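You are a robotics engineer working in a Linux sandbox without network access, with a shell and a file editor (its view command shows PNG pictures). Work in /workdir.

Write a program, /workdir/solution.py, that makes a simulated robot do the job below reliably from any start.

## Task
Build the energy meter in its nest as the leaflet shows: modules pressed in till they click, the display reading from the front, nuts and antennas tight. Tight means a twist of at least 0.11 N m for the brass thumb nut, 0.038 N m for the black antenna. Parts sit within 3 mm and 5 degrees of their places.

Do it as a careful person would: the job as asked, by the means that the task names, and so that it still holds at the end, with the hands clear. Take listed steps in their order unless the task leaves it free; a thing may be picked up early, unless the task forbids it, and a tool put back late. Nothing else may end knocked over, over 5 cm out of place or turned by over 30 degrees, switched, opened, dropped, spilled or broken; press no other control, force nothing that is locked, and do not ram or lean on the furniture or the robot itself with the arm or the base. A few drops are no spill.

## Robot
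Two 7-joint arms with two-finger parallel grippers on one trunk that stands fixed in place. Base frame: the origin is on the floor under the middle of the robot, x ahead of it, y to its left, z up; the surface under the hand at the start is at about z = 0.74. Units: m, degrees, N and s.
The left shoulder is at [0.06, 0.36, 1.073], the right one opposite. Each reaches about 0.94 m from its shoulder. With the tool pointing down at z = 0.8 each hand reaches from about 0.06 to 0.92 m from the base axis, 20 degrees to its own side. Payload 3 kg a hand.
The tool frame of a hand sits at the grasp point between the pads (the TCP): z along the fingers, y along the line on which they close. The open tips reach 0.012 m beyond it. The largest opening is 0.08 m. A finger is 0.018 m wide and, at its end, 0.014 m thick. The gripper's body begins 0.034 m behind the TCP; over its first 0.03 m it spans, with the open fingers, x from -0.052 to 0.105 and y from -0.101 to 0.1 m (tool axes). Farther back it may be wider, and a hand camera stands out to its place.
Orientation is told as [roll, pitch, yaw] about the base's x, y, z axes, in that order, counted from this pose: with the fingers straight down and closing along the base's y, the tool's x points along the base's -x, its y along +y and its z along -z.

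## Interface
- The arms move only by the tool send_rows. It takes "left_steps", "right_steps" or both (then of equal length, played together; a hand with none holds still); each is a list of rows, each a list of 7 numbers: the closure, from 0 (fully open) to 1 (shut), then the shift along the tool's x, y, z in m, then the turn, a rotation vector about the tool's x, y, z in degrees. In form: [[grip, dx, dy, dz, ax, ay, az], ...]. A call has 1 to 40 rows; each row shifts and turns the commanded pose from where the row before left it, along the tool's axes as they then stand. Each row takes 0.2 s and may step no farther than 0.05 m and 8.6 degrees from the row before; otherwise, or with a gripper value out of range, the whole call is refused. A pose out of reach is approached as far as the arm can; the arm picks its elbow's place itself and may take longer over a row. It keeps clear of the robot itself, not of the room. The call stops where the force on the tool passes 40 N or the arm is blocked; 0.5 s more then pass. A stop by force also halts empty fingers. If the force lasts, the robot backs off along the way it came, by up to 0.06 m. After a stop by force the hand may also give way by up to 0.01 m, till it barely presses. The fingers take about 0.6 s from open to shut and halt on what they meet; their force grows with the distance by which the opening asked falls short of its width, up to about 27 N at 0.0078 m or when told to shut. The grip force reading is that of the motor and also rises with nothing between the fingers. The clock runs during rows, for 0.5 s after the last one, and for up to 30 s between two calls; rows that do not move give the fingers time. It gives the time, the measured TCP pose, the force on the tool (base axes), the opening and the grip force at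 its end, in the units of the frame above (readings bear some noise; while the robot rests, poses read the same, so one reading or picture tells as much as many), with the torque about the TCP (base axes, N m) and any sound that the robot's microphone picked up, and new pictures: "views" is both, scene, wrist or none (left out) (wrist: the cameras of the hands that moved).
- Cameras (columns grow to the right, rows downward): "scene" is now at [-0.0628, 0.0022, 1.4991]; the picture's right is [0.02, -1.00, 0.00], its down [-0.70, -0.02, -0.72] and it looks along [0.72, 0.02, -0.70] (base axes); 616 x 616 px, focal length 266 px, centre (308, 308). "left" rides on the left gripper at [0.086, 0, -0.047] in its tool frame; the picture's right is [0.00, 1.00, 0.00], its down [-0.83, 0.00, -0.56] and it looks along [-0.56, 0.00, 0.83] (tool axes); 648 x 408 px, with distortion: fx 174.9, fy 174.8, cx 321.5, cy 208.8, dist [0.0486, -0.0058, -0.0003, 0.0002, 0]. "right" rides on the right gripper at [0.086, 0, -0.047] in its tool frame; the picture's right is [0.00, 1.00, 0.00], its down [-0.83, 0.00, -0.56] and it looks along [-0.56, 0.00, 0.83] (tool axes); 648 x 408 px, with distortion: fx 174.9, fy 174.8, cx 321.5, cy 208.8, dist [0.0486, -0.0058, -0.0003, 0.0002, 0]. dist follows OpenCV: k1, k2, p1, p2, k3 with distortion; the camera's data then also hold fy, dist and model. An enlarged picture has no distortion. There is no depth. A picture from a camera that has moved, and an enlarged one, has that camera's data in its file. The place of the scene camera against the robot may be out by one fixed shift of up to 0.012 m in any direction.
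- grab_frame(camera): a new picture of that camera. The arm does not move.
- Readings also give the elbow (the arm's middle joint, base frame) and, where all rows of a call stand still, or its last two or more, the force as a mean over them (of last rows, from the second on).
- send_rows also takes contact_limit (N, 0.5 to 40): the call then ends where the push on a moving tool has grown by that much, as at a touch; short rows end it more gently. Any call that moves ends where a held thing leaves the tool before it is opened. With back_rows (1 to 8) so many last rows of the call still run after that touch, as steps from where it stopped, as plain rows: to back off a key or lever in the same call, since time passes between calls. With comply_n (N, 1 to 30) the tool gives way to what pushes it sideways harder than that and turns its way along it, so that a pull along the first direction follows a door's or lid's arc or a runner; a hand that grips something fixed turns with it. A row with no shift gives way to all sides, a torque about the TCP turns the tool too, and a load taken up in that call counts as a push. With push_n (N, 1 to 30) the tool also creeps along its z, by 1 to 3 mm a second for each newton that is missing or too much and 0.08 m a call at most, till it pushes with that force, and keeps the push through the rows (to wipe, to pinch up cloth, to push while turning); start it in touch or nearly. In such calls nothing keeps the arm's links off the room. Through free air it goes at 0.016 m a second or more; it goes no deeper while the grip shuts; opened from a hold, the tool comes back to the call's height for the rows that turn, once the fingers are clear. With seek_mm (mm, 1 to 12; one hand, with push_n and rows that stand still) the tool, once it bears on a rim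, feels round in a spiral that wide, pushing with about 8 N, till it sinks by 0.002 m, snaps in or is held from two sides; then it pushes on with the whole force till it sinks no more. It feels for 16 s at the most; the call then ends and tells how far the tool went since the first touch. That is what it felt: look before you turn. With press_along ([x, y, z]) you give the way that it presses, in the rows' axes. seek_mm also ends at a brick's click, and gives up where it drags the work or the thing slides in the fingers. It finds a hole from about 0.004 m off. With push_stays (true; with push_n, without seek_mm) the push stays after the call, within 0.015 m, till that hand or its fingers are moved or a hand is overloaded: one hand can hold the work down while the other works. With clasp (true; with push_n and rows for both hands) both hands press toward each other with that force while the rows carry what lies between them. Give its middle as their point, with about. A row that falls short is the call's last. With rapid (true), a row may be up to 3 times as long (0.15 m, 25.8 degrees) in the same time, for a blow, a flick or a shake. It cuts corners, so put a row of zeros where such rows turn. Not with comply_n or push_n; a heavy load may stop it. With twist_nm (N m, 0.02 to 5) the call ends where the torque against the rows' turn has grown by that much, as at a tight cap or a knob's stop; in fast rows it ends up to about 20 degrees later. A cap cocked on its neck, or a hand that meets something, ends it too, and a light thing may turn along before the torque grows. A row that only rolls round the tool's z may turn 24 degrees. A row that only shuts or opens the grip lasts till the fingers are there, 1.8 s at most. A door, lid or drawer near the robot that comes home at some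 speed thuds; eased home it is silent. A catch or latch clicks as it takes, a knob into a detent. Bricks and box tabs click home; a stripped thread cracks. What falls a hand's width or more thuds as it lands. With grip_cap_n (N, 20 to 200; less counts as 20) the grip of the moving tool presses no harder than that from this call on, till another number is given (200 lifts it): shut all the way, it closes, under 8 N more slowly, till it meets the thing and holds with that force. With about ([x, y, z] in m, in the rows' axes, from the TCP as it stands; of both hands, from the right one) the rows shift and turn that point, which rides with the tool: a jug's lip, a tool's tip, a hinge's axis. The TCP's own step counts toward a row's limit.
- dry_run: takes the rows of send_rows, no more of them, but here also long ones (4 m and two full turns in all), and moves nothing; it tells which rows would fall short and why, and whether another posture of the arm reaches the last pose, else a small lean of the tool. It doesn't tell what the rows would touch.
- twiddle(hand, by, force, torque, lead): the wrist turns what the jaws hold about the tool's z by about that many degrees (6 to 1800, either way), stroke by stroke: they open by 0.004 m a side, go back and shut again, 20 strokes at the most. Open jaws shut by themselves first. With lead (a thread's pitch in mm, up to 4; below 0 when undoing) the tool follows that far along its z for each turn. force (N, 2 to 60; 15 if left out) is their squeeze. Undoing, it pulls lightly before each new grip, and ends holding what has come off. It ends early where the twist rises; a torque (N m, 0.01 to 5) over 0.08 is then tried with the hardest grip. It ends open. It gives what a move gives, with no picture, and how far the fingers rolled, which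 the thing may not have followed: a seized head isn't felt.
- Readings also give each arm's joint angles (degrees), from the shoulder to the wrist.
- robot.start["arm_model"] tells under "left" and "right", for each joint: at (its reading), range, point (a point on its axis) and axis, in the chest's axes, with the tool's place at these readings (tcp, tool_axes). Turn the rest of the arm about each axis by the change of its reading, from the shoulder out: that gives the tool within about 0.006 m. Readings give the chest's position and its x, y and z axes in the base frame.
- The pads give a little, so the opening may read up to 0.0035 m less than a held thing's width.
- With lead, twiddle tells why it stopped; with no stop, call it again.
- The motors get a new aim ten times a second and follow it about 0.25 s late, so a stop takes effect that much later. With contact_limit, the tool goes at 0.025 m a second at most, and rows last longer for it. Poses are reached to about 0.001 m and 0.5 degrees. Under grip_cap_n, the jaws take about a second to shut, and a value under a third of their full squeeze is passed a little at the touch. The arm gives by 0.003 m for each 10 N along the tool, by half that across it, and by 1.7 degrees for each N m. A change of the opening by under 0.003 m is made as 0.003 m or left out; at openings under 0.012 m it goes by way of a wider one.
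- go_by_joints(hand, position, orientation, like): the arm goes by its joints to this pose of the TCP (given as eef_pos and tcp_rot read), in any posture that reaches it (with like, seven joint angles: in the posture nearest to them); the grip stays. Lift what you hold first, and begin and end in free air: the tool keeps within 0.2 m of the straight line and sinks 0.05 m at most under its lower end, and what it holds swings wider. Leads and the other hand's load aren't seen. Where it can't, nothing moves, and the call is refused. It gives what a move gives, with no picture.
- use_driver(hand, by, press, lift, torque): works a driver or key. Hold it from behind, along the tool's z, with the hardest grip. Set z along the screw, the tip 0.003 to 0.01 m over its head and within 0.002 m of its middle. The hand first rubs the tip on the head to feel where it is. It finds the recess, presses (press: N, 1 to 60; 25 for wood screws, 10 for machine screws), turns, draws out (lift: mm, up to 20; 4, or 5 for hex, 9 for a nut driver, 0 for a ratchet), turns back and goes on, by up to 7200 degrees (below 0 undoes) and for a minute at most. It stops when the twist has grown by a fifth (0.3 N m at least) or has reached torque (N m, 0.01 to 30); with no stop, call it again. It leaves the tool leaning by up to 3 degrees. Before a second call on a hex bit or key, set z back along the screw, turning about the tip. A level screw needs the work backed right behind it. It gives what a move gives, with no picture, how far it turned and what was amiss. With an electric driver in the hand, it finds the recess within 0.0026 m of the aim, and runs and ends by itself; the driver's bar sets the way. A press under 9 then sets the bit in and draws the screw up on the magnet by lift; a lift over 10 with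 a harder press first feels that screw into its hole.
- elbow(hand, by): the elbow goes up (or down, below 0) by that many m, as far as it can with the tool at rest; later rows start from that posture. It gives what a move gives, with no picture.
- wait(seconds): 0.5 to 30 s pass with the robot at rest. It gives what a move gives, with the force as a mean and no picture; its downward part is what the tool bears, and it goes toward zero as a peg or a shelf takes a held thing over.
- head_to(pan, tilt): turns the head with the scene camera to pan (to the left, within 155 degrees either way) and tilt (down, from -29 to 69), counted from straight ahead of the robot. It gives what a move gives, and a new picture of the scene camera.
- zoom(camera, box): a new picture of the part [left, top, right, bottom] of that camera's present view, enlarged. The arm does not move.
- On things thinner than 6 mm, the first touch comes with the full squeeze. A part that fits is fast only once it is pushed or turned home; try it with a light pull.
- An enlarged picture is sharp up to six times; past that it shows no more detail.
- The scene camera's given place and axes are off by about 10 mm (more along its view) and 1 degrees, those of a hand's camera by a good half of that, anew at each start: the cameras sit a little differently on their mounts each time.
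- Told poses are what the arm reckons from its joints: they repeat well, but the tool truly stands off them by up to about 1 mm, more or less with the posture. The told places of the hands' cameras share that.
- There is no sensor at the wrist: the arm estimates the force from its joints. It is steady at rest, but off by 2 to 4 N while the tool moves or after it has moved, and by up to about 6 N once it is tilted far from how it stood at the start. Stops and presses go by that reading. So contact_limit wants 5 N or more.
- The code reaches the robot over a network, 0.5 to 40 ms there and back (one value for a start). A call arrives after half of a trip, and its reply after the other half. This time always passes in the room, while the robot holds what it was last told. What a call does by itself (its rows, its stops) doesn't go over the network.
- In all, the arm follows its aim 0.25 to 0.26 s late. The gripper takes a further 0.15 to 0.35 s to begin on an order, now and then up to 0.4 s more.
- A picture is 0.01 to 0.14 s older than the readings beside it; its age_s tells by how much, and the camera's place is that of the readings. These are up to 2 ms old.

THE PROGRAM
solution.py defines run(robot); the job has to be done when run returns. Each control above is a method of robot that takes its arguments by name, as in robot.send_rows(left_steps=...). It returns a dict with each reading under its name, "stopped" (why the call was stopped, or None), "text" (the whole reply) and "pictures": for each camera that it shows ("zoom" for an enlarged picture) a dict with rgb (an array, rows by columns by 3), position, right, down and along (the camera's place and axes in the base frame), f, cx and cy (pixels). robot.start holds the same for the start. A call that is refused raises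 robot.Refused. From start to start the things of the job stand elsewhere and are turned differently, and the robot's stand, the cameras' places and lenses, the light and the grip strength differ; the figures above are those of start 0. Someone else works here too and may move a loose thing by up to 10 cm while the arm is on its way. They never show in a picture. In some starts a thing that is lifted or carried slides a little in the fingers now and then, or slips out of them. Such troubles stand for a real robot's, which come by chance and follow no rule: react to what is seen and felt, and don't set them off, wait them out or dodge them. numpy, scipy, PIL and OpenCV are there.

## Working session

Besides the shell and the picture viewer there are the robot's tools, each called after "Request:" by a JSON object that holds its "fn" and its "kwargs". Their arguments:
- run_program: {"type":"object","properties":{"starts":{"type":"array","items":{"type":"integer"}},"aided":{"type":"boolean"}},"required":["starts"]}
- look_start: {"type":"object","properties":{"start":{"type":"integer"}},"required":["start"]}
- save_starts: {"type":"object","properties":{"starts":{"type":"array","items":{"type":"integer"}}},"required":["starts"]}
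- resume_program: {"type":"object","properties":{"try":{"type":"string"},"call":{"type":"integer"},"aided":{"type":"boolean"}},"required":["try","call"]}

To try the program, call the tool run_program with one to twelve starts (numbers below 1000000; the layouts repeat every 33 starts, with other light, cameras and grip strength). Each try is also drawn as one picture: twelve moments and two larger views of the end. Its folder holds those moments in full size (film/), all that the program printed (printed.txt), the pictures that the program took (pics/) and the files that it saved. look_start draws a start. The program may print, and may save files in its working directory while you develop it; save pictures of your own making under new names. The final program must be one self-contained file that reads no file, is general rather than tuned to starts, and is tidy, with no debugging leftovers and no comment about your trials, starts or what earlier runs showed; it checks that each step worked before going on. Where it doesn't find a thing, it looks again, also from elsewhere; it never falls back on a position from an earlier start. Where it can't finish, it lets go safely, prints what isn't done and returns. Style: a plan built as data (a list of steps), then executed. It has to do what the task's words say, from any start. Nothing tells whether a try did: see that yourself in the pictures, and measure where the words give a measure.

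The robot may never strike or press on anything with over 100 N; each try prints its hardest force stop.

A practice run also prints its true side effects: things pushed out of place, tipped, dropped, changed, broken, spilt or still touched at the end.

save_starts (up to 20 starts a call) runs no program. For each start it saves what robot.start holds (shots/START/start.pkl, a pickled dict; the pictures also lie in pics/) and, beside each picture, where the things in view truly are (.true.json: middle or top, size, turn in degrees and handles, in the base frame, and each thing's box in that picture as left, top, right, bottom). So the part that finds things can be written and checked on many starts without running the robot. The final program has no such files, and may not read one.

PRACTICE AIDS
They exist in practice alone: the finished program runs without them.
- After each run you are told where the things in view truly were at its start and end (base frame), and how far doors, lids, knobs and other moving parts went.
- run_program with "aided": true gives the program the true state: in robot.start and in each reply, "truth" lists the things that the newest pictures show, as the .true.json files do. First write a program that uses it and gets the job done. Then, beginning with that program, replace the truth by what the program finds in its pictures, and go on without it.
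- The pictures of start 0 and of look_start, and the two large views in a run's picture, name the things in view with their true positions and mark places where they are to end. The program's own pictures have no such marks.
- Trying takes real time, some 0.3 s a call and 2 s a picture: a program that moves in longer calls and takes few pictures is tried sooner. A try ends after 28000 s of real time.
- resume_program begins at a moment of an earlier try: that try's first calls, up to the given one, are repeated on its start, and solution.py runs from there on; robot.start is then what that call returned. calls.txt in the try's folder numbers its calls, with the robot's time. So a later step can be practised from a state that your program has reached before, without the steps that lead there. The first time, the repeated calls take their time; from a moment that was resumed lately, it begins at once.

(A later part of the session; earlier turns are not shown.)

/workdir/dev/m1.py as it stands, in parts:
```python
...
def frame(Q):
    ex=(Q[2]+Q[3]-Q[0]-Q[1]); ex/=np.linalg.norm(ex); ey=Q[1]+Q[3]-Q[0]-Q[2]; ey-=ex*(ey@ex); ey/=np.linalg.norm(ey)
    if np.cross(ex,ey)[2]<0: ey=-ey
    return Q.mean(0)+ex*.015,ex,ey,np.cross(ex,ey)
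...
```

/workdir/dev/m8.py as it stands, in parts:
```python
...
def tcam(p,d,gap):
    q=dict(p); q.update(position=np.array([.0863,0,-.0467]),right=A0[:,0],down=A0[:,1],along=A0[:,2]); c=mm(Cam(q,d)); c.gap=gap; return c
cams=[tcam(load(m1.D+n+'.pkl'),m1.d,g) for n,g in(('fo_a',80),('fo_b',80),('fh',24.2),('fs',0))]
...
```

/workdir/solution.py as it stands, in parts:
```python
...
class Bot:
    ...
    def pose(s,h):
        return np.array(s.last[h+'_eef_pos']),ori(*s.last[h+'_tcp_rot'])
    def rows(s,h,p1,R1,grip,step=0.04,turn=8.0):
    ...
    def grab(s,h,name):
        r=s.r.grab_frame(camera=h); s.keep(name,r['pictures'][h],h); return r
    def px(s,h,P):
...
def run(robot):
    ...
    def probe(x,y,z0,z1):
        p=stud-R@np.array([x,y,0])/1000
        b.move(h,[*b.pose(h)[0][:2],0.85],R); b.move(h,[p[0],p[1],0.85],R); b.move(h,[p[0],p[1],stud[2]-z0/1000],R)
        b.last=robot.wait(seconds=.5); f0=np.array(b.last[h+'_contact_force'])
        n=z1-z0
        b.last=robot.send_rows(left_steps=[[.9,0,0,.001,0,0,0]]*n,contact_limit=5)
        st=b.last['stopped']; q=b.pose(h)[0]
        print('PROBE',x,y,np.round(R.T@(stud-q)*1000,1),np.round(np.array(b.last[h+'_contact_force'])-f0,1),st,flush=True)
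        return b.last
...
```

View /tmp/m.png

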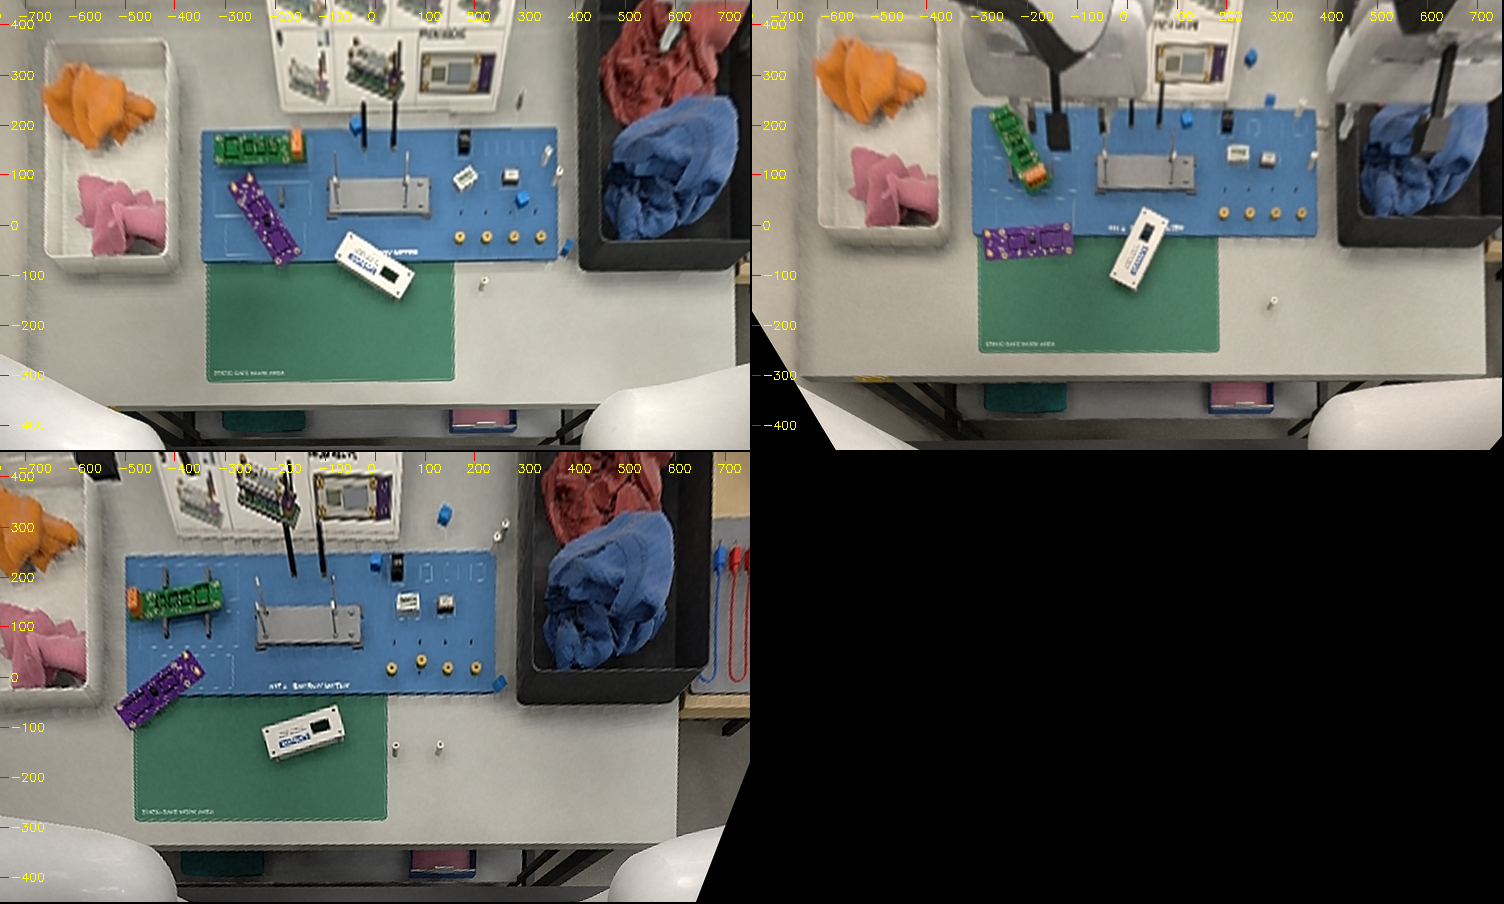

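```bash
mkdir -p /workdir/dev/src; cd /workdir/dev
cat > src/10_frames.py <<'EOF'
import itertools
from dataclasses import dataclass, field

import cv2
import numpy as np
from scipy import ndimage
from scipy.spatial.transform import Rotation


class Trouble(Exception):
    """A step did not go as planned; it may be tried again."""


# ---------------------------------------------------------------- frames

def shift(x=0.0, y=0.0, z=0.0):
    pose = np.eye(4)
    pose[:3, 3] = x, y, z
    return pose


def spin(vector):
    """The turn about a rotation vector given in degrees."""
    pose = np.eye(4)
    pose[:3, :3] = cv2.Rodrigues(np.radians(np.asarray(vector, float)))[0]
    return pose


def turn(axis, degrees):
    return spin(np.eye(3)["xyz".index(axis)] * degrees)


def inv(pose):
    out = np.eye(4)
    out[:3, :3] = pose[:3, :3].T
    out[:3, 3] = -pose[:3, :3].T @ pose[:3, 3]
    return out


def apply(pose, points):
    return np.asarray(points, float) @ pose[:3, :3].T + pose[:3, 3]


def unit(vector):
    return vector / (np.linalg.norm(vector, axis=-1, keepdims=True) + 1e-12)


def wrap(degrees, period=360.0):
    return (degrees + period / 2) % period - period / 2


def rotvec(pose):
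    return np.degrees(Rotation.from_matrix(pose[:3, :3]).as_rotvec())


def apart(a, b):
    """Distance and angle between two poses."""
    return np.linalg.norm(a[:3, 3] - b[:3, 3]), np.linalg.norm(rotvec(inv(a) @ b))


def angle(u, v):
    return np.degrees(np.arccos(np.clip(unit(np.asarray(u, float)) @ unit(np.asarray(v, float)), -1, 1)))


def heading(pose):
    return np.degrees(np.arctan2(pose[1, 0], pose[0, 0]))


def nudged(pose, x, axes=np.eye(4)):
    """The pose shifted by x[:3] and turned about its origin by x[3:], both along the given axes."""
    out = spin(axes[:3, :3] @ x[3:6]) @ pose
    out[:3, 3] = pose[:3, 3] + axes[:3, :3] @ x[:3]
    return out


UP = np.array([0.0, 0.0, 1.0])
DOWN = np.diag([-1.0, 1.0, -1.0, 1.0])


def tool_pose(at, yaw=0.0, pitch=0.0, roll=0.0):
    """A pose of the tool; a positive pitch lifts its camera side."""
    return shift(*at) @ turn("z", yaw) @ DOWN @ turn("y", pitch) @ turn("x", roll)


def tool_angles(pose):
    """Yaw, pitch and roll as tool_pose takes them."""
    yaw, pitch, roll = Rotation.from_matrix(DOWN[:3, :3] @ pose[:3, :3]).as_euler("ZYX", degrees=True)
    return np.array([-yaw, pitch, roll])


EOF
cat > src/20_pictures.py <<'EOF'
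# ---------------------------------------------------------------- pictures and edge fitting

@dataclass
class View:
    """A picture with its camera's pose; for a hand's camera also the tool's pose and the opening."""
    rgb: np.ndarray
    pose: np.ndarray
    f: float
    centre: np.ndarray
    tool: np.ndarray = None
    gap: float = 0.0

    @property
    def eye(self):
        return self.pose[:3, 3]

    def pixels(self, points):
        q = (np.asarray(points, float) - self.eye) @ self.pose[:3, :3]
        return self.centre + self.f * q[..., :2] / np.maximum(q[..., 2:], 1.0)

    def rays(self, pixels):
        flat = (np.asarray(pixels, float) - self.centre) / self.f
        return np.concatenate([flat, np.ones_like(flat[..., :1])], -1) @ self.pose[:3, :3].T

    def at_height(self, pixels, z):
        rays = self.rays(pixels)
        return self.eye + rays * ((z - self.eye[2]) / np.minimum(rays[..., 2], -1e-3))[..., None]

    def shows(self, pixels, margin=3):
        size = np.array(self.rgb.shape[1::-1])
        return np.all((pixels >= margin) & (pixels < size - 1 - margin), axis=-1)

    def scale(self, point):
        """Pixels for each millimetre at a point."""
        return self.f / ((point - self.eye) @ self.pose[:3, 2])

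    def tones(self):
        return cv2.GaussianBlur(np.sqrt(self.rgb * 255), (0, 0), 0.8)


def sample(image, pixels):
    grid = np.asarray(pixels, np.float32)
    flat = grid.reshape(-1, 2)
    rows = -(-len(flat) // 4096)
    padded = np.resize(flat, (rows, 4096, 2))
    values = cv2.remap(image, padded[..., 0], padded[..., 1], cv2.INTER_LINEAR, borderMode=cv2.BORDER_REPLICATE)
    return values.reshape(rows * 4096, -1)[:len(flat)].reshape(grid.shape[:-1] + image.shape[2:])


def line(a, b, count=10, margin=0.1):
    """Samples of an edge: rows of a point and the edge's direction there."""
    a, b = np.asarray(a, float), np.asarray(b, float)
    along = np.linspace(margin, 1 - margin, count)[:, None]
    return np.hstack([a + (b - a) * along, np.tile(unit(b - a), (count, 1))])


def arc(centre, radius, count=16, middle=0.0, half=np.pi):
    a = middle + half * ((np.arange(count) + 0.5) * 2 / count - 1)
    return np.hstack([np.asarray(centre, float) + radius * np.c_[np.cos(a), np.sin(a), 0 * a],
                      np.c_[-np.sin(a), np.cos(a), 0 * a]])


def rim(centre, radius, eye, near, count=10, half=1.3):
    """The part of a level circle that lies toward the eye, or away from it."""
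    toward = np.arctan2(eye[1] - centre[1], eye[0] - centre[0])
    return arc(centre, radius, count, toward + (0 if near else np.pi), half)


def flanks(centre, radius, low, high, eye, count=8):
    """The two outlines of an upright cylinder."""
    toward = np.arctan2(eye[1] - centre[1], eye[0] - centre[0])
    aside = np.arccos(min(radius / np.hypot(eye[0] - centre[0], eye[1] - centre[1]), 1.0))
    feet = [(centre[0] + radius * np.cos(a), centre[1] + radius * np.sin(a)) for a in (toward - aside, toward + aside)]
    return np.vstack([line((*foot, low), (*foot, high), count) for foot in feet])


def oblong(centre, half_x, half_y, count=10, margin=0.12):
    corners = np.asarray(centre, float) + np.array([[-1, -1, 0], [1, -1, 0], [1, 1, 0], [-1, 1, 0]]) * [half_x, half_y, 0]
    return np.vstack([line(corners[i - 1], corners[i], count, margin) for i in range(4)])


def walls(centre, half, low, high, eye, inside=False, count=8):
    """The outline of four upright walls, seen from outside them or through their opening."""
    out = []
    for axis, side in itertools.product((0, 1), (-1, 1)):
        facing = side * (eye[axis] - centre[axis]) > half[axis]
        middle = np.array([*centre, high if facing == inside else low], float)
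        middle[axis] += side * half[axis]
        along = np.eye(3)[1 - axis] * half[1 - axis]
        out.append(line(middle - along, middle + along, count, 0.22))
    return np.vstack(out)


def placed(pose, edges):
    return np.hstack([apply(pose, edges[:, :3]), edges[:, 3:] @ pose[:3, :3].T])


def edge_normals(view, edges):
    pixels = view.pixels(edges[:, :3])
    along = unit(view.pixels(edges[:, :3] + 0.01 * edges[:, 3:]) - pixels)
    return pixels, np.c_[along[:, 1], -along[:, 0]]


def find_edges(tones, pixels, normals, reach):
    """How far along its normal each sample finds an edge in the picture, and whether it does."""
    steps = np.arange(-np.ceil(reach) - 1, np.ceil(reach) + 1.01, 0.5)
    across = pixels[:, None] + steps[None, :, None] * normals[:, None]
    beside = normals[:, None, ::-1] * [-1.5, 1.5]
    profile = sum(sample(tones, across + k * beside) for k in (-1, 0, 1)) / 3
    slope = np.linalg.norm(profile[:, 2:] - profile[:, :-2], axis=2)
    steps = steps[2:-2]
    peak = (slope[:, 1:-1] >= slope[:, 2:]) & (slope[:, 1:-1] > slope[:, :-2])
    score = peak * np.minimum(slope[:, 1:-1], 1.0 + 0.3 * slope[:, 1:-1]) * np.exp(-(steps / reach) ** 2)
    best, row = score.argmax(1), np.arange(len(score))
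    a, b, c = (slope[row, best + k] for k in range(3))
    return steps[best] + 0.25 * (a - c) / np.minimum(a - 2 * b + c, -1e-6), score.max(1) > 0.1


@dataclass
class Fit:
    x: np.ndarray
    share: float
    spread: np.ndarray


def fit_edges(views, model, spread, reaches, start=None):
    """Fit the numbers x so that the edges of model(x, view) lie on the pictures' edges.

    model gives the edge samples and which of them can be seen. spread says how far each number
    may be from zero; reaches says how far, in pixels, each round looks for the edges.
    """
    spread = np.asarray(spread, float)
    x = np.zeros(len(spread)) if start is None else np.array(start, float)
    tones = [view.tones() for view in views]
    for reach in reaches:
        misses, slopes, looked = [], [], 0
        for view, image in zip(views, tones):
            edges, seen = model(x, view)
            pixels, normals = edge_normals(view, edges)
            seen = seen & view.shows(pixels)
            offsets, found = find_edges(image, pixels, normals, reach)
            moved = [view.pixels(model(x + 1e-3 * step, view, x)[0][:, :3]) for step in np.eye(len(x))]
            slopes.append(np.stack([((m - pixels) * normals).sum(1) / 1e-3 for m in moved], 1)[seen & found])
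            misses.append(offsets[seen & found])
            looked += seen.sum()
        miss, slope, step = np.concatenate(misses), np.vstack(slopes), np.zeros(len(x))
        for width in np.geomspace(0.6, 0.22, 6) * reach:
            weight = 1 / (1 + ((miss - slope @ step) / width) ** 2) ** 2 / max(1.0, width ** 2)
            normal = slope.T @ (slope * weight[:, None]) + np.diag(spread ** -2)
            step = np.linalg.solve(normal, slope.T @ (weight * miss) - x / spread ** 2)
        x = x + step
    share = np.sum(np.abs(miss - slope @ step) < 0.5 * reaches[-1]) / max(looked, 12)
    return Fit(x, share, np.sqrt(np.diag(np.linalg.inv(normal))))


def edge_support(view, candidates, blur):
    """For each set of edge samples, how strongly the picture's edges run along it."""
    tones = cv2.GaussianBlur(view.tones(), (0, 0), blur)
    candidates = np.asarray(candidates)
    pixels, normals = edge_normals(view, candidates.reshape(-1, 6))
    slope = np.linalg.norm(sample(tones, pixels + blur * normals) - sample(tones, pixels - blur * normals), axis=1)
    return (np.minimum(slope, 3.0) * view.shows(pixels)).reshape(candidates.shape[:2]).mean(1)


EOF
cat > src/30_arm.py <<'EOF'
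# ---------------------------------------------------------------- the robot

FULL_GAP = 80.0
TIP = 12.0
CAMERA_AXES = np.array([[0, -0.8267, -0.5626], [1, 0, 0], [0, -0.5626, 0.8267]])
CAMERA_AT = np.array([86.0, 0.0, -47.0])

# Edges of the finger on the tool's +y side as the hand's camera sees them; y counts from the pad's face.
FINGER_EDGES = [
    [(-8.59, 8.2, -5.52), (-8.54, 0.3, -5.33)], [(-8.5, 8.1, -5.7), (8.5, 8.09, -5.67)],
    [(8.67, 9.5, -5.2), (8.69, 9.55, 9.0)], [(7.19, 9.9, 11.29), (7.08, 1.0, 11.16)],
    [(8.7, 14.49, -5.3), (8.44, 14.48, 8.4)], [(8.72, 15.69, -5.4), (10.08, 24.04, -20.05)],
    [(-9.12, 8.04, -5.64), (-10.33, 16.45, -20.21)],
]


def finger_edges(gap):
    return np.vstack([line((a + np.array([0, gap / 2, 0])) * [1, side, 1], (b + np.array([0, gap / 2, 0])) * [1, side, 1], 14)
                      for a, b in FINGER_EDGES for side in (1, -1)])


def camera_pose(picture):
    """The camera's pose as the robot tells it."""
    pose = shift(*np.asarray(picture["position"]) * 1000)
    u, _, vt = np.linalg.svd(np.array([picture[k] for k in ("right", "down", "along")], float).T)
    pose[:3, :3] = u @ vt
    return pose


class Camera:
    """A camera that takes enlarged pictures of given points, with its mounting error and colour cast taken out."""

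    def __init__(self, robot, name):
        self.robot, self.name = robot, name
        self.lens = robot.start["pictures"][name]
        self.error = np.eye(4)
        self.gain = np.full(3, 1 / 255, np.float32)

    def zoom(self, told, points):
        """The told pose and a picture that takes in the points, for a camera that is told to be at about that pose."""
        q = apply(inv(told @ self.error), points)
        flat = q[:, :2] / np.maximum(q[:, 2:], 5.0)
        k1, k2 = self.lens.get("dist", (0, 0))[:2]
        r2 = np.minimum((flat ** 2).sum(1, keepdims=True), 5.0)
        pixels = flat * (1 + k1 * r2 + k2 * r2 ** 2) * self.lens["f"] + [self.lens["cx"], self.lens["cy"]]
        size = np.array(self.lens["rgb"].shape[1::-1])
        half = np.maximum(np.ptp(pixels, axis=0) / 2, size / 13)
        middle = np.clip((pixels.min(0) + pixels.max(0)) / 2, size / 13, size * 12 / 13)
        box = np.r_[np.maximum(middle - half, 0), np.minimum(middle + half, size)]
        picture = self.robot.zoom(camera=self.name, box=[round(float(v), 1) for v in box])["pictures"]["zoom"]
        told = camera_pose(picture)
        centre = np.array([picture["cx"], picture["cy"]]) - 0.5
        return told, View(picture["rgb"].astype(np.float32) * self.gain, told @ self.error, picture["f"], centre)


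class Arm:
    """One arm: its motions, its gripper and its camera."""

    def __init__(self, robot, name):
        self.robot, self.name = robot, name
        self.side = 1 if name == "left" else -1
        chest = np.array(robot.start["chest position"]) * 1000
        self.shoulder = chest + np.array(robot.start["arm_model"][name]["point"][0]) * 1000
        self.camera = Camera(robot, name)
        self.offsets = []
        self.opening = FULL_GAP
        self.read(robot.start)
        self.aim = self.pose.copy()

    def read(self, reply):
        self.reply = reply
        self.pose = shift(*np.array(reply[self.name + "_eef_pos"]) * 1000)
        self.pose[:3, :3] = Rotation.from_euler("xyz", reply[self.name + "_tcp_rot"], degrees=True).as_matrix() @ DOWN[:3, :3]
        self.gap = reply[self.name + "_finger_gap"] * 1000
        self.force = np.array(reply[self.name + "_contact_force"])
        return reply

    def reaches(self, pose, stretch=700.0):
        """Whether the arm, elbow up, gets the tool there with every joint well within its range."""
        z = pose[:3, 2]
        flange = pose[:3, 3] - 207 * z - self.shoulder
        forearm = unit(unit(flange * [1, 1, 0]) - 0.45 * UP)
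        for _ in range(6):
            out = unit(forearm - z * (forearm @ z))
            wrist = flange - 88 * out
            span = np.clip(np.linalg.norm(wrist), 100, 719)
            dip = np.arccos((span ** 2 + 392.8 ** 2 - 326.6 ** 2) / (2 * span * 392.8)) + np.radians(12.1)
            across = unit(np.cross(UP, wrist))
            forearm = unit(wrist) * np.cos(dip) + np.cross(across, unit(wrist)) * np.sin(dip)
        roll = self.side * np.degrees(np.arctan2(out @ pose[:3, 1], -out @ pose[:3, 0]))
        return (300 < np.linalg.norm(wrist) < stretch and 18 < angle(forearm, z) < 160
                and angle(np.cross(z, out), -across) < 110 and not 104 < -roll < 166)

    def unwound(self, pose):
        """The tool's angles, the yaw counted so that turning between two of them keeps within the wrist's range."""
        angles = tool_angles(pose)
        out = pose[:3, 3] - self.shoulder
        middle = np.degrees(np.arctan2(out[1], out[0])) - 45 * self.side
        angles[0] = middle + wrap(angles[0] - middle)
        return angles

    def between(self, a, b, shares):
        ends = [np.r_[pose[:3, 3], self.unwound(pose)] for pose in (a, b)]
        return [tool_pose(x[:3], *x[3:]) for x in (ends[0] + s * (ends[1] - ends[0]) for s in shares)]

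    def eased(self, a, b, step):
        """Poses from a to b that speed up and slow down, step apart at the most."""
        turning = np.abs(self.unwound(b) - self.unwound(a)).sum()
        rows = max(np.linalg.norm(b[:3, 3] - a[:3, 3]) / step, turning / 8.0)
        if rows <= 1:
            return [b]
        count = int(np.ceil(rows)) + 2
        speed = np.minimum(np.minimum(np.arange(count) + 0.5, np.arange(count)[::-1] + 0.5) / 2, 1.0)
        return self.between(a, b, np.cumsum(speed) / speed.sum())

    def play(self, poses, **options):
        """Send the poses as rows; the reply tells why they stopped, if they did."""
        closure = float(np.clip(1 - self.opening / FULL_GAP, 0, 1))
        for first in range(0, len(poses), 40):
            rows = []
            for pose in poses[first:first + 40]:
                step = inv(self.aim) @ pose
                rows.append([closure, *np.round(step[:3, 3] / 1000, 6).tolist(), *np.round(rotvec(step), 4).tolist()])
                self.aim = pose
            self.read(self.robot.send_rows(**{self.name + "_steps": rows}, **options))
            if self.reply["stopped"]:
                break
        distance, turned = apart(self.aim, self.pose)
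        if self.reply["stopped"] or "push_n" in options or "comply_n" in options or distance > 4 or turned > 2:
            self.aim = self.pose.copy()
        return self.reply

    def go(self, *goals, step=45.0):
        """Move through free air by way of the goals."""
        self.play([pose for a, b in zip((self.aim, *goals), goals) for pose in self.eased(a, b, step)])
        distance, turned = apart(self.pose, goals[-1])
        if self.reply["stopped"] or distance > 4 or turned > 2:
            raise Trouble(f"the {self.name} arm fell short: {self.reply['stopped']}")

    def settle(self):
        """Rest a moment, and bring the reckoning of the commanded pose closer to the measured one."""
        self.read(self.robot.wait(seconds=0.5))
        miss = np.r_[self.pose[:3, 3] - self.aim[:3, 3], rotvec(self.pose @ inv(self.aim))]
        self.aim = nudged(self.aim, 0.4 * miss)

    def grip(self, opening, rows=1, **options):
        self.opening = opening
        return self.play([self.aim] * rows, **options)

    def mount(self):
        """The pose of the camera in the tool's frame, as the robot tells it."""
        pose = shift(*(np.mean(self.offsets, axis=0) if self.offsets else CAMERA_AT))
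        pose[:3, :3] = CAMERA_AXES
        return pose

    def lens(self):
        """The true pose of the camera in the tool's frame."""
        return self.mount() @ self.camera.error

    def look(self, points):
        """An enlarged picture of the points, from where the arm rests."""
        told, view = self.camera.zoom(self.pose @ self.mount(), points)
        self.offsets.append(apply(inv(self.pose), told[:3, 3]))
        view.tool, view.gap = told @ inv(self.mount()), self.gap
        return view

    def calibrate(self):
        """Find how the camera sits on its mount, from the edges of the fingers."""
        views = []
        for opening in (FULL_GAP, 24.0):
            self.grip(opening, rows=5)
            self.settle()
            views.append(self.look(apply(self.pose, corners((20, opening / 2 + 26, 22), (0, 0, -3)))))
        gaps = [FULL_GAP, views[1].gap]
        for view in views:
            view.pose = self.mount()

        def model(x, view, _=None):
            edges = finger_edges(gaps[0] if view is views[0] else gaps[1] + x[6])
            return placed(view.pose @ inv(nudged(np.eye(4), x)) @ inv(view.pose), edges), np.ones(len(edges), bool)

        grid = np.array(list(itertools.product(np.arange(-15, 15.1, 1.5), repeat=3)))
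        support = 0
        for view in views:
            edges = model(np.zeros(7), view)[0][::3]
            support = support + edge_support(view, edges - np.c_[grid @ CAMERA_AXES.T, 0 * grid][:, None], 3.0)
        fit = fit_edges(views, model, [10, 10, 10, 1, 1, 1, 0.2], (10, 8, 5, 3, 2, 1.5), np.r_[grid[support.argmax()], 0, 0, 0, 0])
        if fit.share < 0.55:
            raise Trouble(f"the {self.name} camera does not see the fingers")
        self.camera.error = nudged(np.eye(4), fit.x)
        return fit


def corners(half, centre=(0, 0, 0)):
    return np.array(list(itertools.product((-1, 1), repeat=3))) * half + centre


EOF
cat > rec.py <<'EOF'
# ---- dev recorder
import pickle as _pk, sys as _sys, time as _time
class Rec:
    def __init__(s,robot):
        s._r=robot; s.start=robot.start; s.Refused=robot.Refused; s.n=0; s.f=open('calls.pkl','wb'); s.k=0
        _pk.dump(('start',{},s._slim(robot.start)),s.f)
    def _slim(s,r):
        r=dict(r); r['pictures']={k:{a:b for a,b in p.items() if a!='rgb'} for k,p in (r.get('pictures') or {}).items()}; return r
    def __getattr__(s,name):
        def call(**kw):
            s.n+=1
            r=getattr(s._r,name)(**kw); _pk.dump((name,kw,s._slim(r)),s.f); s.f.flush(); return r
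        return call
def keep(name,view,**more):
    d=dict(vars(view)); d['rgb']=cv2.imencode('.png',np.clip(view.rgb*255,0,255).round().astype(np.uint8))[1]; d.update(more); _pk.dump(d,open(name+'.view','wb'))
EOF
cat > build.sh <<'EOF'
#!/bin/bash
# usage: build.sh [driver.py]  -> /workdir/solution.py and dev/lib.py
cd /workdir/dev; cat src/*.py > lib.py
if [ -n "$1" ]; then cat lib.py rec.py "$1" > ../solution.py; else cp lib.py ../solution.py; fi
python3 -m py_compile ../solution.py && rm -rf ../__pycache__
EOF
chmod +x build.sh
cat > d_collect.py <<'EOF'
def viewpoint(arm,P,dist,yaws,pitches=(0,-15,-30,-40)):
    for pitch in pitches:
        for yaw in yaws:
            T=tool_pose((0,0,0),yaw,pitch); cam=T@arm.lens()
            d=T[:3,:3]@unit(np.array([-0.62,0,0.78])); T[:3,3]=P-d*dist-cam[:3,3]
            if arm.reaches(T): return T
def run(robot):
    _sys.stdout=open('log.txt','w',buffering=1)
    robot=Rec(robot); truth=robot.start['truth']; _pk.dump(truth,open('truth.pkl','wb'))
    L,R=arms=Arm(robot,'left'),Arm(robot,'right')
    nuts=[t['centre'] for t in truth if 'nut' in t['name'] and t['yaw']==-90]
    first=[t['centre'] for t in truth if 'nut' in t['name']]
    k=[i for i,c in enumerate(first) if c in nuts][0]
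    nest=np.array([first[k][0]*1000+85,first[k][1]*1000+52*k+155,757]); print('nest',nest); _pk.dump(nest,open('nest.pkl','wb'))
    park=lambda a: tool_pose((330,a.side*480,1000),0)
    for a in arms:
        a.go(tool_pose((520,a.side*200,1000),0,30))
        try: f=a.calibrate(); print(a.name,f.x.round(2),f.share,f.spread.round(2))
        except Trouble as e: print(e)
        a.grip(80); a.go(park(a))
    sc=Camera(robot,'scene'); told=camera_pose(sc.lens)
    keep('scene_all',sc.zoom(told,corners((260,400,0),nest+[40,0,0]))[1])
    for i,(x,y) in enumerate([(-110,-270),(150,-270),(-110,0),(150,0),(-30,250)]): keep(f'scene{i}',sc.zoom(told,corners((150,150,0),nest+[x,y,0]))[1])
    def tall(a,T): 
        up=a.aim.copy(); up[2,3]=max(up[2,3],900); T2=T.copy(); T2[2,3]=max(T[2,3],900); a.go(up,T2,T); a.settle()
    for a in arms:
        for yaw in (-90*a.side,0):
            T=viewpoint(a,nest+[0,15,25],190,[yaw],(15,0,-15))
            if T is None: continue
            tall(a,T); keep(f'nest_{a.name}{yaw}',a.look(corners((45,105,32),nest+[0,0,28])))
        for i,t in enumerate(truth):
            P=np.array(t['centre'])*1000; big=t['size'][0]>0.1
            if (a is L)!=bool(big or P[1]>0): continue
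            az=np.degrees(np.arctan2(*(P-a.shoulder)[1::-1]))
            yaws=[[0,az]]
            if 'transformer' in t['name'] and P[0]<nest[0]+90 and P[1]>nest[1]-290:
                yaws=[[y] for y in (t['yaw']+90*k for k in range(4))]
            if 'nut' in t['name'] and t['yaw']==-90 and i<15: continue
            for j,ys in enumerate(yaws):
                T=viewpoint(a,P,230 if big else 150,ys,(15,0,-15) if big else (0,-15,-30))
                if T is None: print('no view',t); continue
                tall(a,T); h=105 if big else 28
                keep(f'{t["name"].split()[-2 if "module" in t["name"] or "board" in t["name"] else -1]}_{i}_{j}',a.look(corners((h,h,10),P)),truth=t,hand=a.name)
        T=viewpoint(a,nest+[100,0,30],220,[0,30*a.side],(0,-15))
        if T is not None: tall(a,T); keep(f'antenna_{a.name}',a.look(corners((15,45,45),nest+[100,0,28])))
        if a is R:
            for j,(x,y,yaw) in enumerate([(-130,-250,0),(-20,-200,-50),(-100,-400,20)]):
                tall(a,tool_pose(nest+[x,y,260],yaw,-5)); keep(f'bin{j}',a.look(corners((260,130,50),nest+[90,-340,30])))
        tall(a,park(a))
EOF
./build.sh d_collect.py
```

```text
(no output)
```

Request:
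{"fn": "run_program", "kwargs": {"starts": [0,8], "aided": true}}

```text
start 0: the program crashed; ended at 74 s after 57 calls; force stops 0; side effects: tee tote is still touched; picture: runs/008_start0/film.png
truly, at the start (base frame, m): green power board middle [0.735, 0.22, 0.765], turned -90.0 degrees; purple logic board middle [0.599, 0.212, 0.76], turned 33.0 degrees; white meter cover middle [0.505, 0.0, 0.753], turned 59.0 degrees; cream spacer middle [0.473, -0.211, 0.752], turned -94.0 degrees; cream spacer middle [0.835, -0.285, 0.752], turned 55.0 degrees; cream spacer middle [0.674, -0.352, 0.76], turned -150.0 degrees; cream spacer middle [0.714, -0.331, 0.76], turned -146.0 degrees; black supply module middle [0.747, -0.175, 0.756], turned -90.0 degrees; blue transformer middle [0.781, 0.034, 0.755], turned 16.0 degrees; blue transformer middle [0.545, -0.375, 0.749], turned -119.0 degrees; blue transformer middle [0.635, -0.286, 0.755], turned 115.0 degrees; display module middle [0.674, -0.176, 0.754], turned -54.0 degrees; brown radio module middle [0.68, -0.265, 0.754], turned -90.0 degrees; brass thumb nut middle [0.56, -0.165, 0.754], turned -90.0 degrees; brass thumb nut middle [0.56, -0.217, 0.754], turned -90.0 degrees; brass thumb nut middle [0.56, -0.269, 0.754], turned -90.0 degrees
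truly, at the end (base frame, m): green power board middle [0.735, 0.22, 0.765], turned -90.0 degrees; purple logic board middle [0.599, 0.212, 0.76], turned 33.0 degrees; white meter cover middle [0.505, 0.0, 0.753], turned 59.0 degrees; cream spacer middle [0.473, -0.211, 0.752], turned -94.0 degrees; cream spacer middle [0.835, -0.285, 0.752], turned 55.0 degrees; cream spacer middle [0.674, -0.352, 0.76], turned -150.0 degrees; cream spacer middle [0.714, -0.331, 0.76], turned -146.0 degrees; black supply module middle [0.747, -0.175, 0.756], turned -90.0 degrees; blue transformer middle [0.781, 0.034, 0.755], turned 16.0 degrees; blue transformer middle [0.545, -0.375, 0.749], turned -119.0 degrees; blue transformer middle [0.635, -0.286, 0.755], turned 115.0 degrees; display module middle [0.674, -0.176, 0.754], turned -54.0 degrees; brown radio module middle [0.68, -0.265, 0.754], turned -90.0 degrees; brass thumb nut middle [0.56, -0.165, 0.754], turned -90.0 degrees; brass thumb nut middle [0.56, -0.217, 0.754], turned -90.0 degrees; brass thumb nut middle [0.56, -0.269, 0.754], turned -90.0 degrees
Traceback (most recent call last):
  File "solution.py", line 508, in run
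    tall(a,T); h=105 if big else 28
    ~~~~^^^^^
  File "solution.py", line 491, in tall
    up=a.aim.copy(); up[2,3]=max(up[2,3],900); T2=T.copy(); T2[2,3]=max(T[2,3],900); a.go(up,T2,T); a.settle()
                                                                                     ~~~~^^^^^^^^^
  File "solution.py", line 392, in go
    raise Trouble(f"the {self.name} arm fell short: {self.reply['stopped']}")
<run_path>.Trouble: the right arm fell short: None

start 8: the program ran to its end; ended at 147 s after 103 calls; force stops 0; side effects: none; picture: runs/008_start8/film.png
truly, at the start (base frame, m): green power board middle [0.735, 0.27, 0.765], turned -90.0 degrees; purple logic board middle [0.642, 0.33, 0.761], turned 93.0 degrees; white meter cover middle [0.555, 0.068, 0.757], turned -90.0 degrees; cream spacer middle [0.692, -0.277, 0.76], turned -169.0 degrees; cream spacer middle [0.631, -0.328, 0.752], turned 49.0 degrees; cream spacer middle [0.779, -0.271, 0.76], turned 65.0 degrees; cream spacer middle [0.769, -0.322, 0.746], turned 179.0 degrees; black supply module middle [0.747, -0.125, 0.756], turned -90.0 degrees; blue transformer middle [0.597, -0.248, 0.755], turned 126.0 degrees; blue transformer middle [0.45, -0.277, 0.747], turned 75.0 degrees; blue transformer middle [0.806, -0.087, 0.749], turned -31.0 degrees; display module middle [0.68, -0.145, 0.754], turned -90.0 degrees; brown radio module middle [0.68, -0.215, 0.754], turned -90.0 degrees; brass thumb nut middle [0.568, -0.097, 0.754], turned 128.0 degrees; brass thumb nut middle [0.56, -0.167, 0.754], turned -90.0 degrees; brass thumb nut middle [0.56, -0.219, 0.754], turned -90.0 degrees
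truly, at the end (base frame, m): green power board middle [0.735, 0.27, 0.765], turned -90.0 degrees; purple logic board middle [0.642, 0.33, 0.761], turned 93.0 degrees; white meter cover middle [0.555, 0.068, 0.757], turned -90.0 degrees; cream spacer middle [0.692, -0.277, 0.76], turned -169.0 degrees; cream spacer middle [0.631, -0.328, 0.752], turned 49.0 degrees; cream spacer middle [0.779, -0.271, 0.76], turned 65.0 degrees; cream spacer middle [0.769, -0.322, 0.746], turned 179.0 degrees; black supply module middle [0.747, -0.125, 0.756], turned -90.0 degrees; blue transformer middle [0.597, -0.248, 0.755], turned 126.0 degrees; blue transformer middle [0.45, -0.277, 0.747], turned 75.0 degrees; blue transformer middle [0.806, -0.087, 0.749], turned -31.0 degrees; display module middle [0.68, -0.145, 0.754], turned -90.0 degrees; brown radio module middle [0.68, -0.215, 0.754], turned -90.0 degrees; brass thumb nut middle [0.568, -0.097, 0.754], turned 128.0 degrees; brass thumb nut middle [0.56, -0.167, 0.754], turned -90.0 degrees; brass thumb nut middle [0.56, -0.219, 0.754], turned -90.0 degrees
```

```bash
cd /workdir/runs; ls; for d in $(ls -d *start0 | tail -1) $(ls -d *start8|tail -1); do cat $d/log.txt; ls $d | tr '\n' ' '; stat -c '%y' $d/truth.pkl $d/log.txt $d/calls.pkl; done
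```

```text
001_start0
003_start0
004_start0
005_start0
006_start0
007_start0
008_start0
008_start8
nest [645. -10. 757.]
left [-2.45  7.82 -3.69  0.01 -0.33  0.21 -0.2 ] 0.9923469387755102 [0.18 0.22 0.13 0.14 0.09 0.05 0.05]
right [ -3.2    3.21 -11.14  -0.08  -0.06  -0.14  -0.18] 0.9923469387755102 [0.24 0.26 0.16 0.16 0.11 0.06 0.06]
no view {'name': 'cream spacer', 'centre': [0.473, -0.211, 0.752], 'size': [0.012, 0.012, 0.024], 'yaw': -94.0, 'tilt': 0, 'foot_top_z': [0.74, 0.764]}
antenna_left.view calls.pkl calls.txt cover_2_0.view film film.png log.txt logic_1_0.view nest.pkl nest_left-90.view nest_left0.view nest_right0.view nest_right90.view pics power_0_0.view printed.txt scene0.view scene1.view scene2.view scene3.view scene4.view scene_all.view solution.py spacer_4_0.view transformer_8_0.view truth.pkl 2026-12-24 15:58:05.188894655 +0000
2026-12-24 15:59:24.608830291 +0000
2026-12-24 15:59:33.178822110 +0000
nest [645.  40. 757.]
left [ 1.44  0.9  -7.61  0.41  0.52  0.29 -0.12] 0.9974489795918368 [0.21 0.25 0.16 0.16 0.1  0.06 0.05]
right [-0.81  2.38 -1.62 -0.07 -0.09  0.07 -0.05] 0.9897959183673469 [0.18 0.21 0.14 0.14 0.09 0.05 0.05]
no view {'name': 'blue transformer', 'centre': [0.597, -0.248, 0.755], 'size': [0.014, 0.02, 0.019], 'yaw': 126.0, 'tilt': 90, 'foot_top_z': [0.748, 0.762]}
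no view {'name': 'blue transformer', 'centre': [0.45, -0.277, 0.747], 'size': [0.014, 0.02, 0.019], 'yaw': 75.0, 'tilt': 90, 'foot_top_z': [0.74, 0.754]}
antenna_left.view antenna_right.view bin0.view bin1.view bin2.view calls.pkl calls.txt cover_2_0.view display_11_0.view film film.png log.txt logic_1_0.view nest.pkl nest_left-90.view nest_left0.view nest_right0.view nest_right90.view nut_13_0.view nut_15_0.view pics power_0_0.view printed.txt radio_12_0.view scene0.view scene1.view scene2.view scene3.view scene4.view scene_all.view solution.py spacer_3_0.view spacer_4_0.view spacer_5_0.view spacer_6_0.view supply_7_0.view transformer_10_0.view transformer_8_0.view transformer_8_2.view transformer_8_3.view truth.pkl 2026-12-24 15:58:04.642754648 +0000
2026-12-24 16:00:09.952078319 +0000
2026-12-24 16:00:57.713792762 +0000
```

```bash
cd /workdir; ls; ls dev dev/src runs; cat dev/build.sh
```

```text
dev
pics
runs
shots
solution.py
start0
dev:
ba.py
ba0.pkl
ba2.py
ba_tmp.pkl
base0.py
build.sh
d_collect.py
ef.py
fq.pkl
geo.py
lib.py
m1.py
m2.py
m3.py
m4.py
m5.py
m6.py
m7.py
m8.py
mont.py
rec.py
src

dev/src:
10_frames.py
20_pictures.py
30_arm.py

runs:
001_start0
003_start0
004_start0
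005_start0
006_start0
007_start0
008_start0
008_start8
#!/bin/bash
# usage: build.sh [driver.py]  -> /workdir/solution.py and dev/lib.py
cd /workdir/dev; cat src/*.py > lib.py
if [ -n "$1" ]; then cat lib.py rec.py "$1" > ../solution.py; else cp lib.py ../solution.py; fi
python3 -m py_compile ../solution.py && rm -rf ../__pycache__
```

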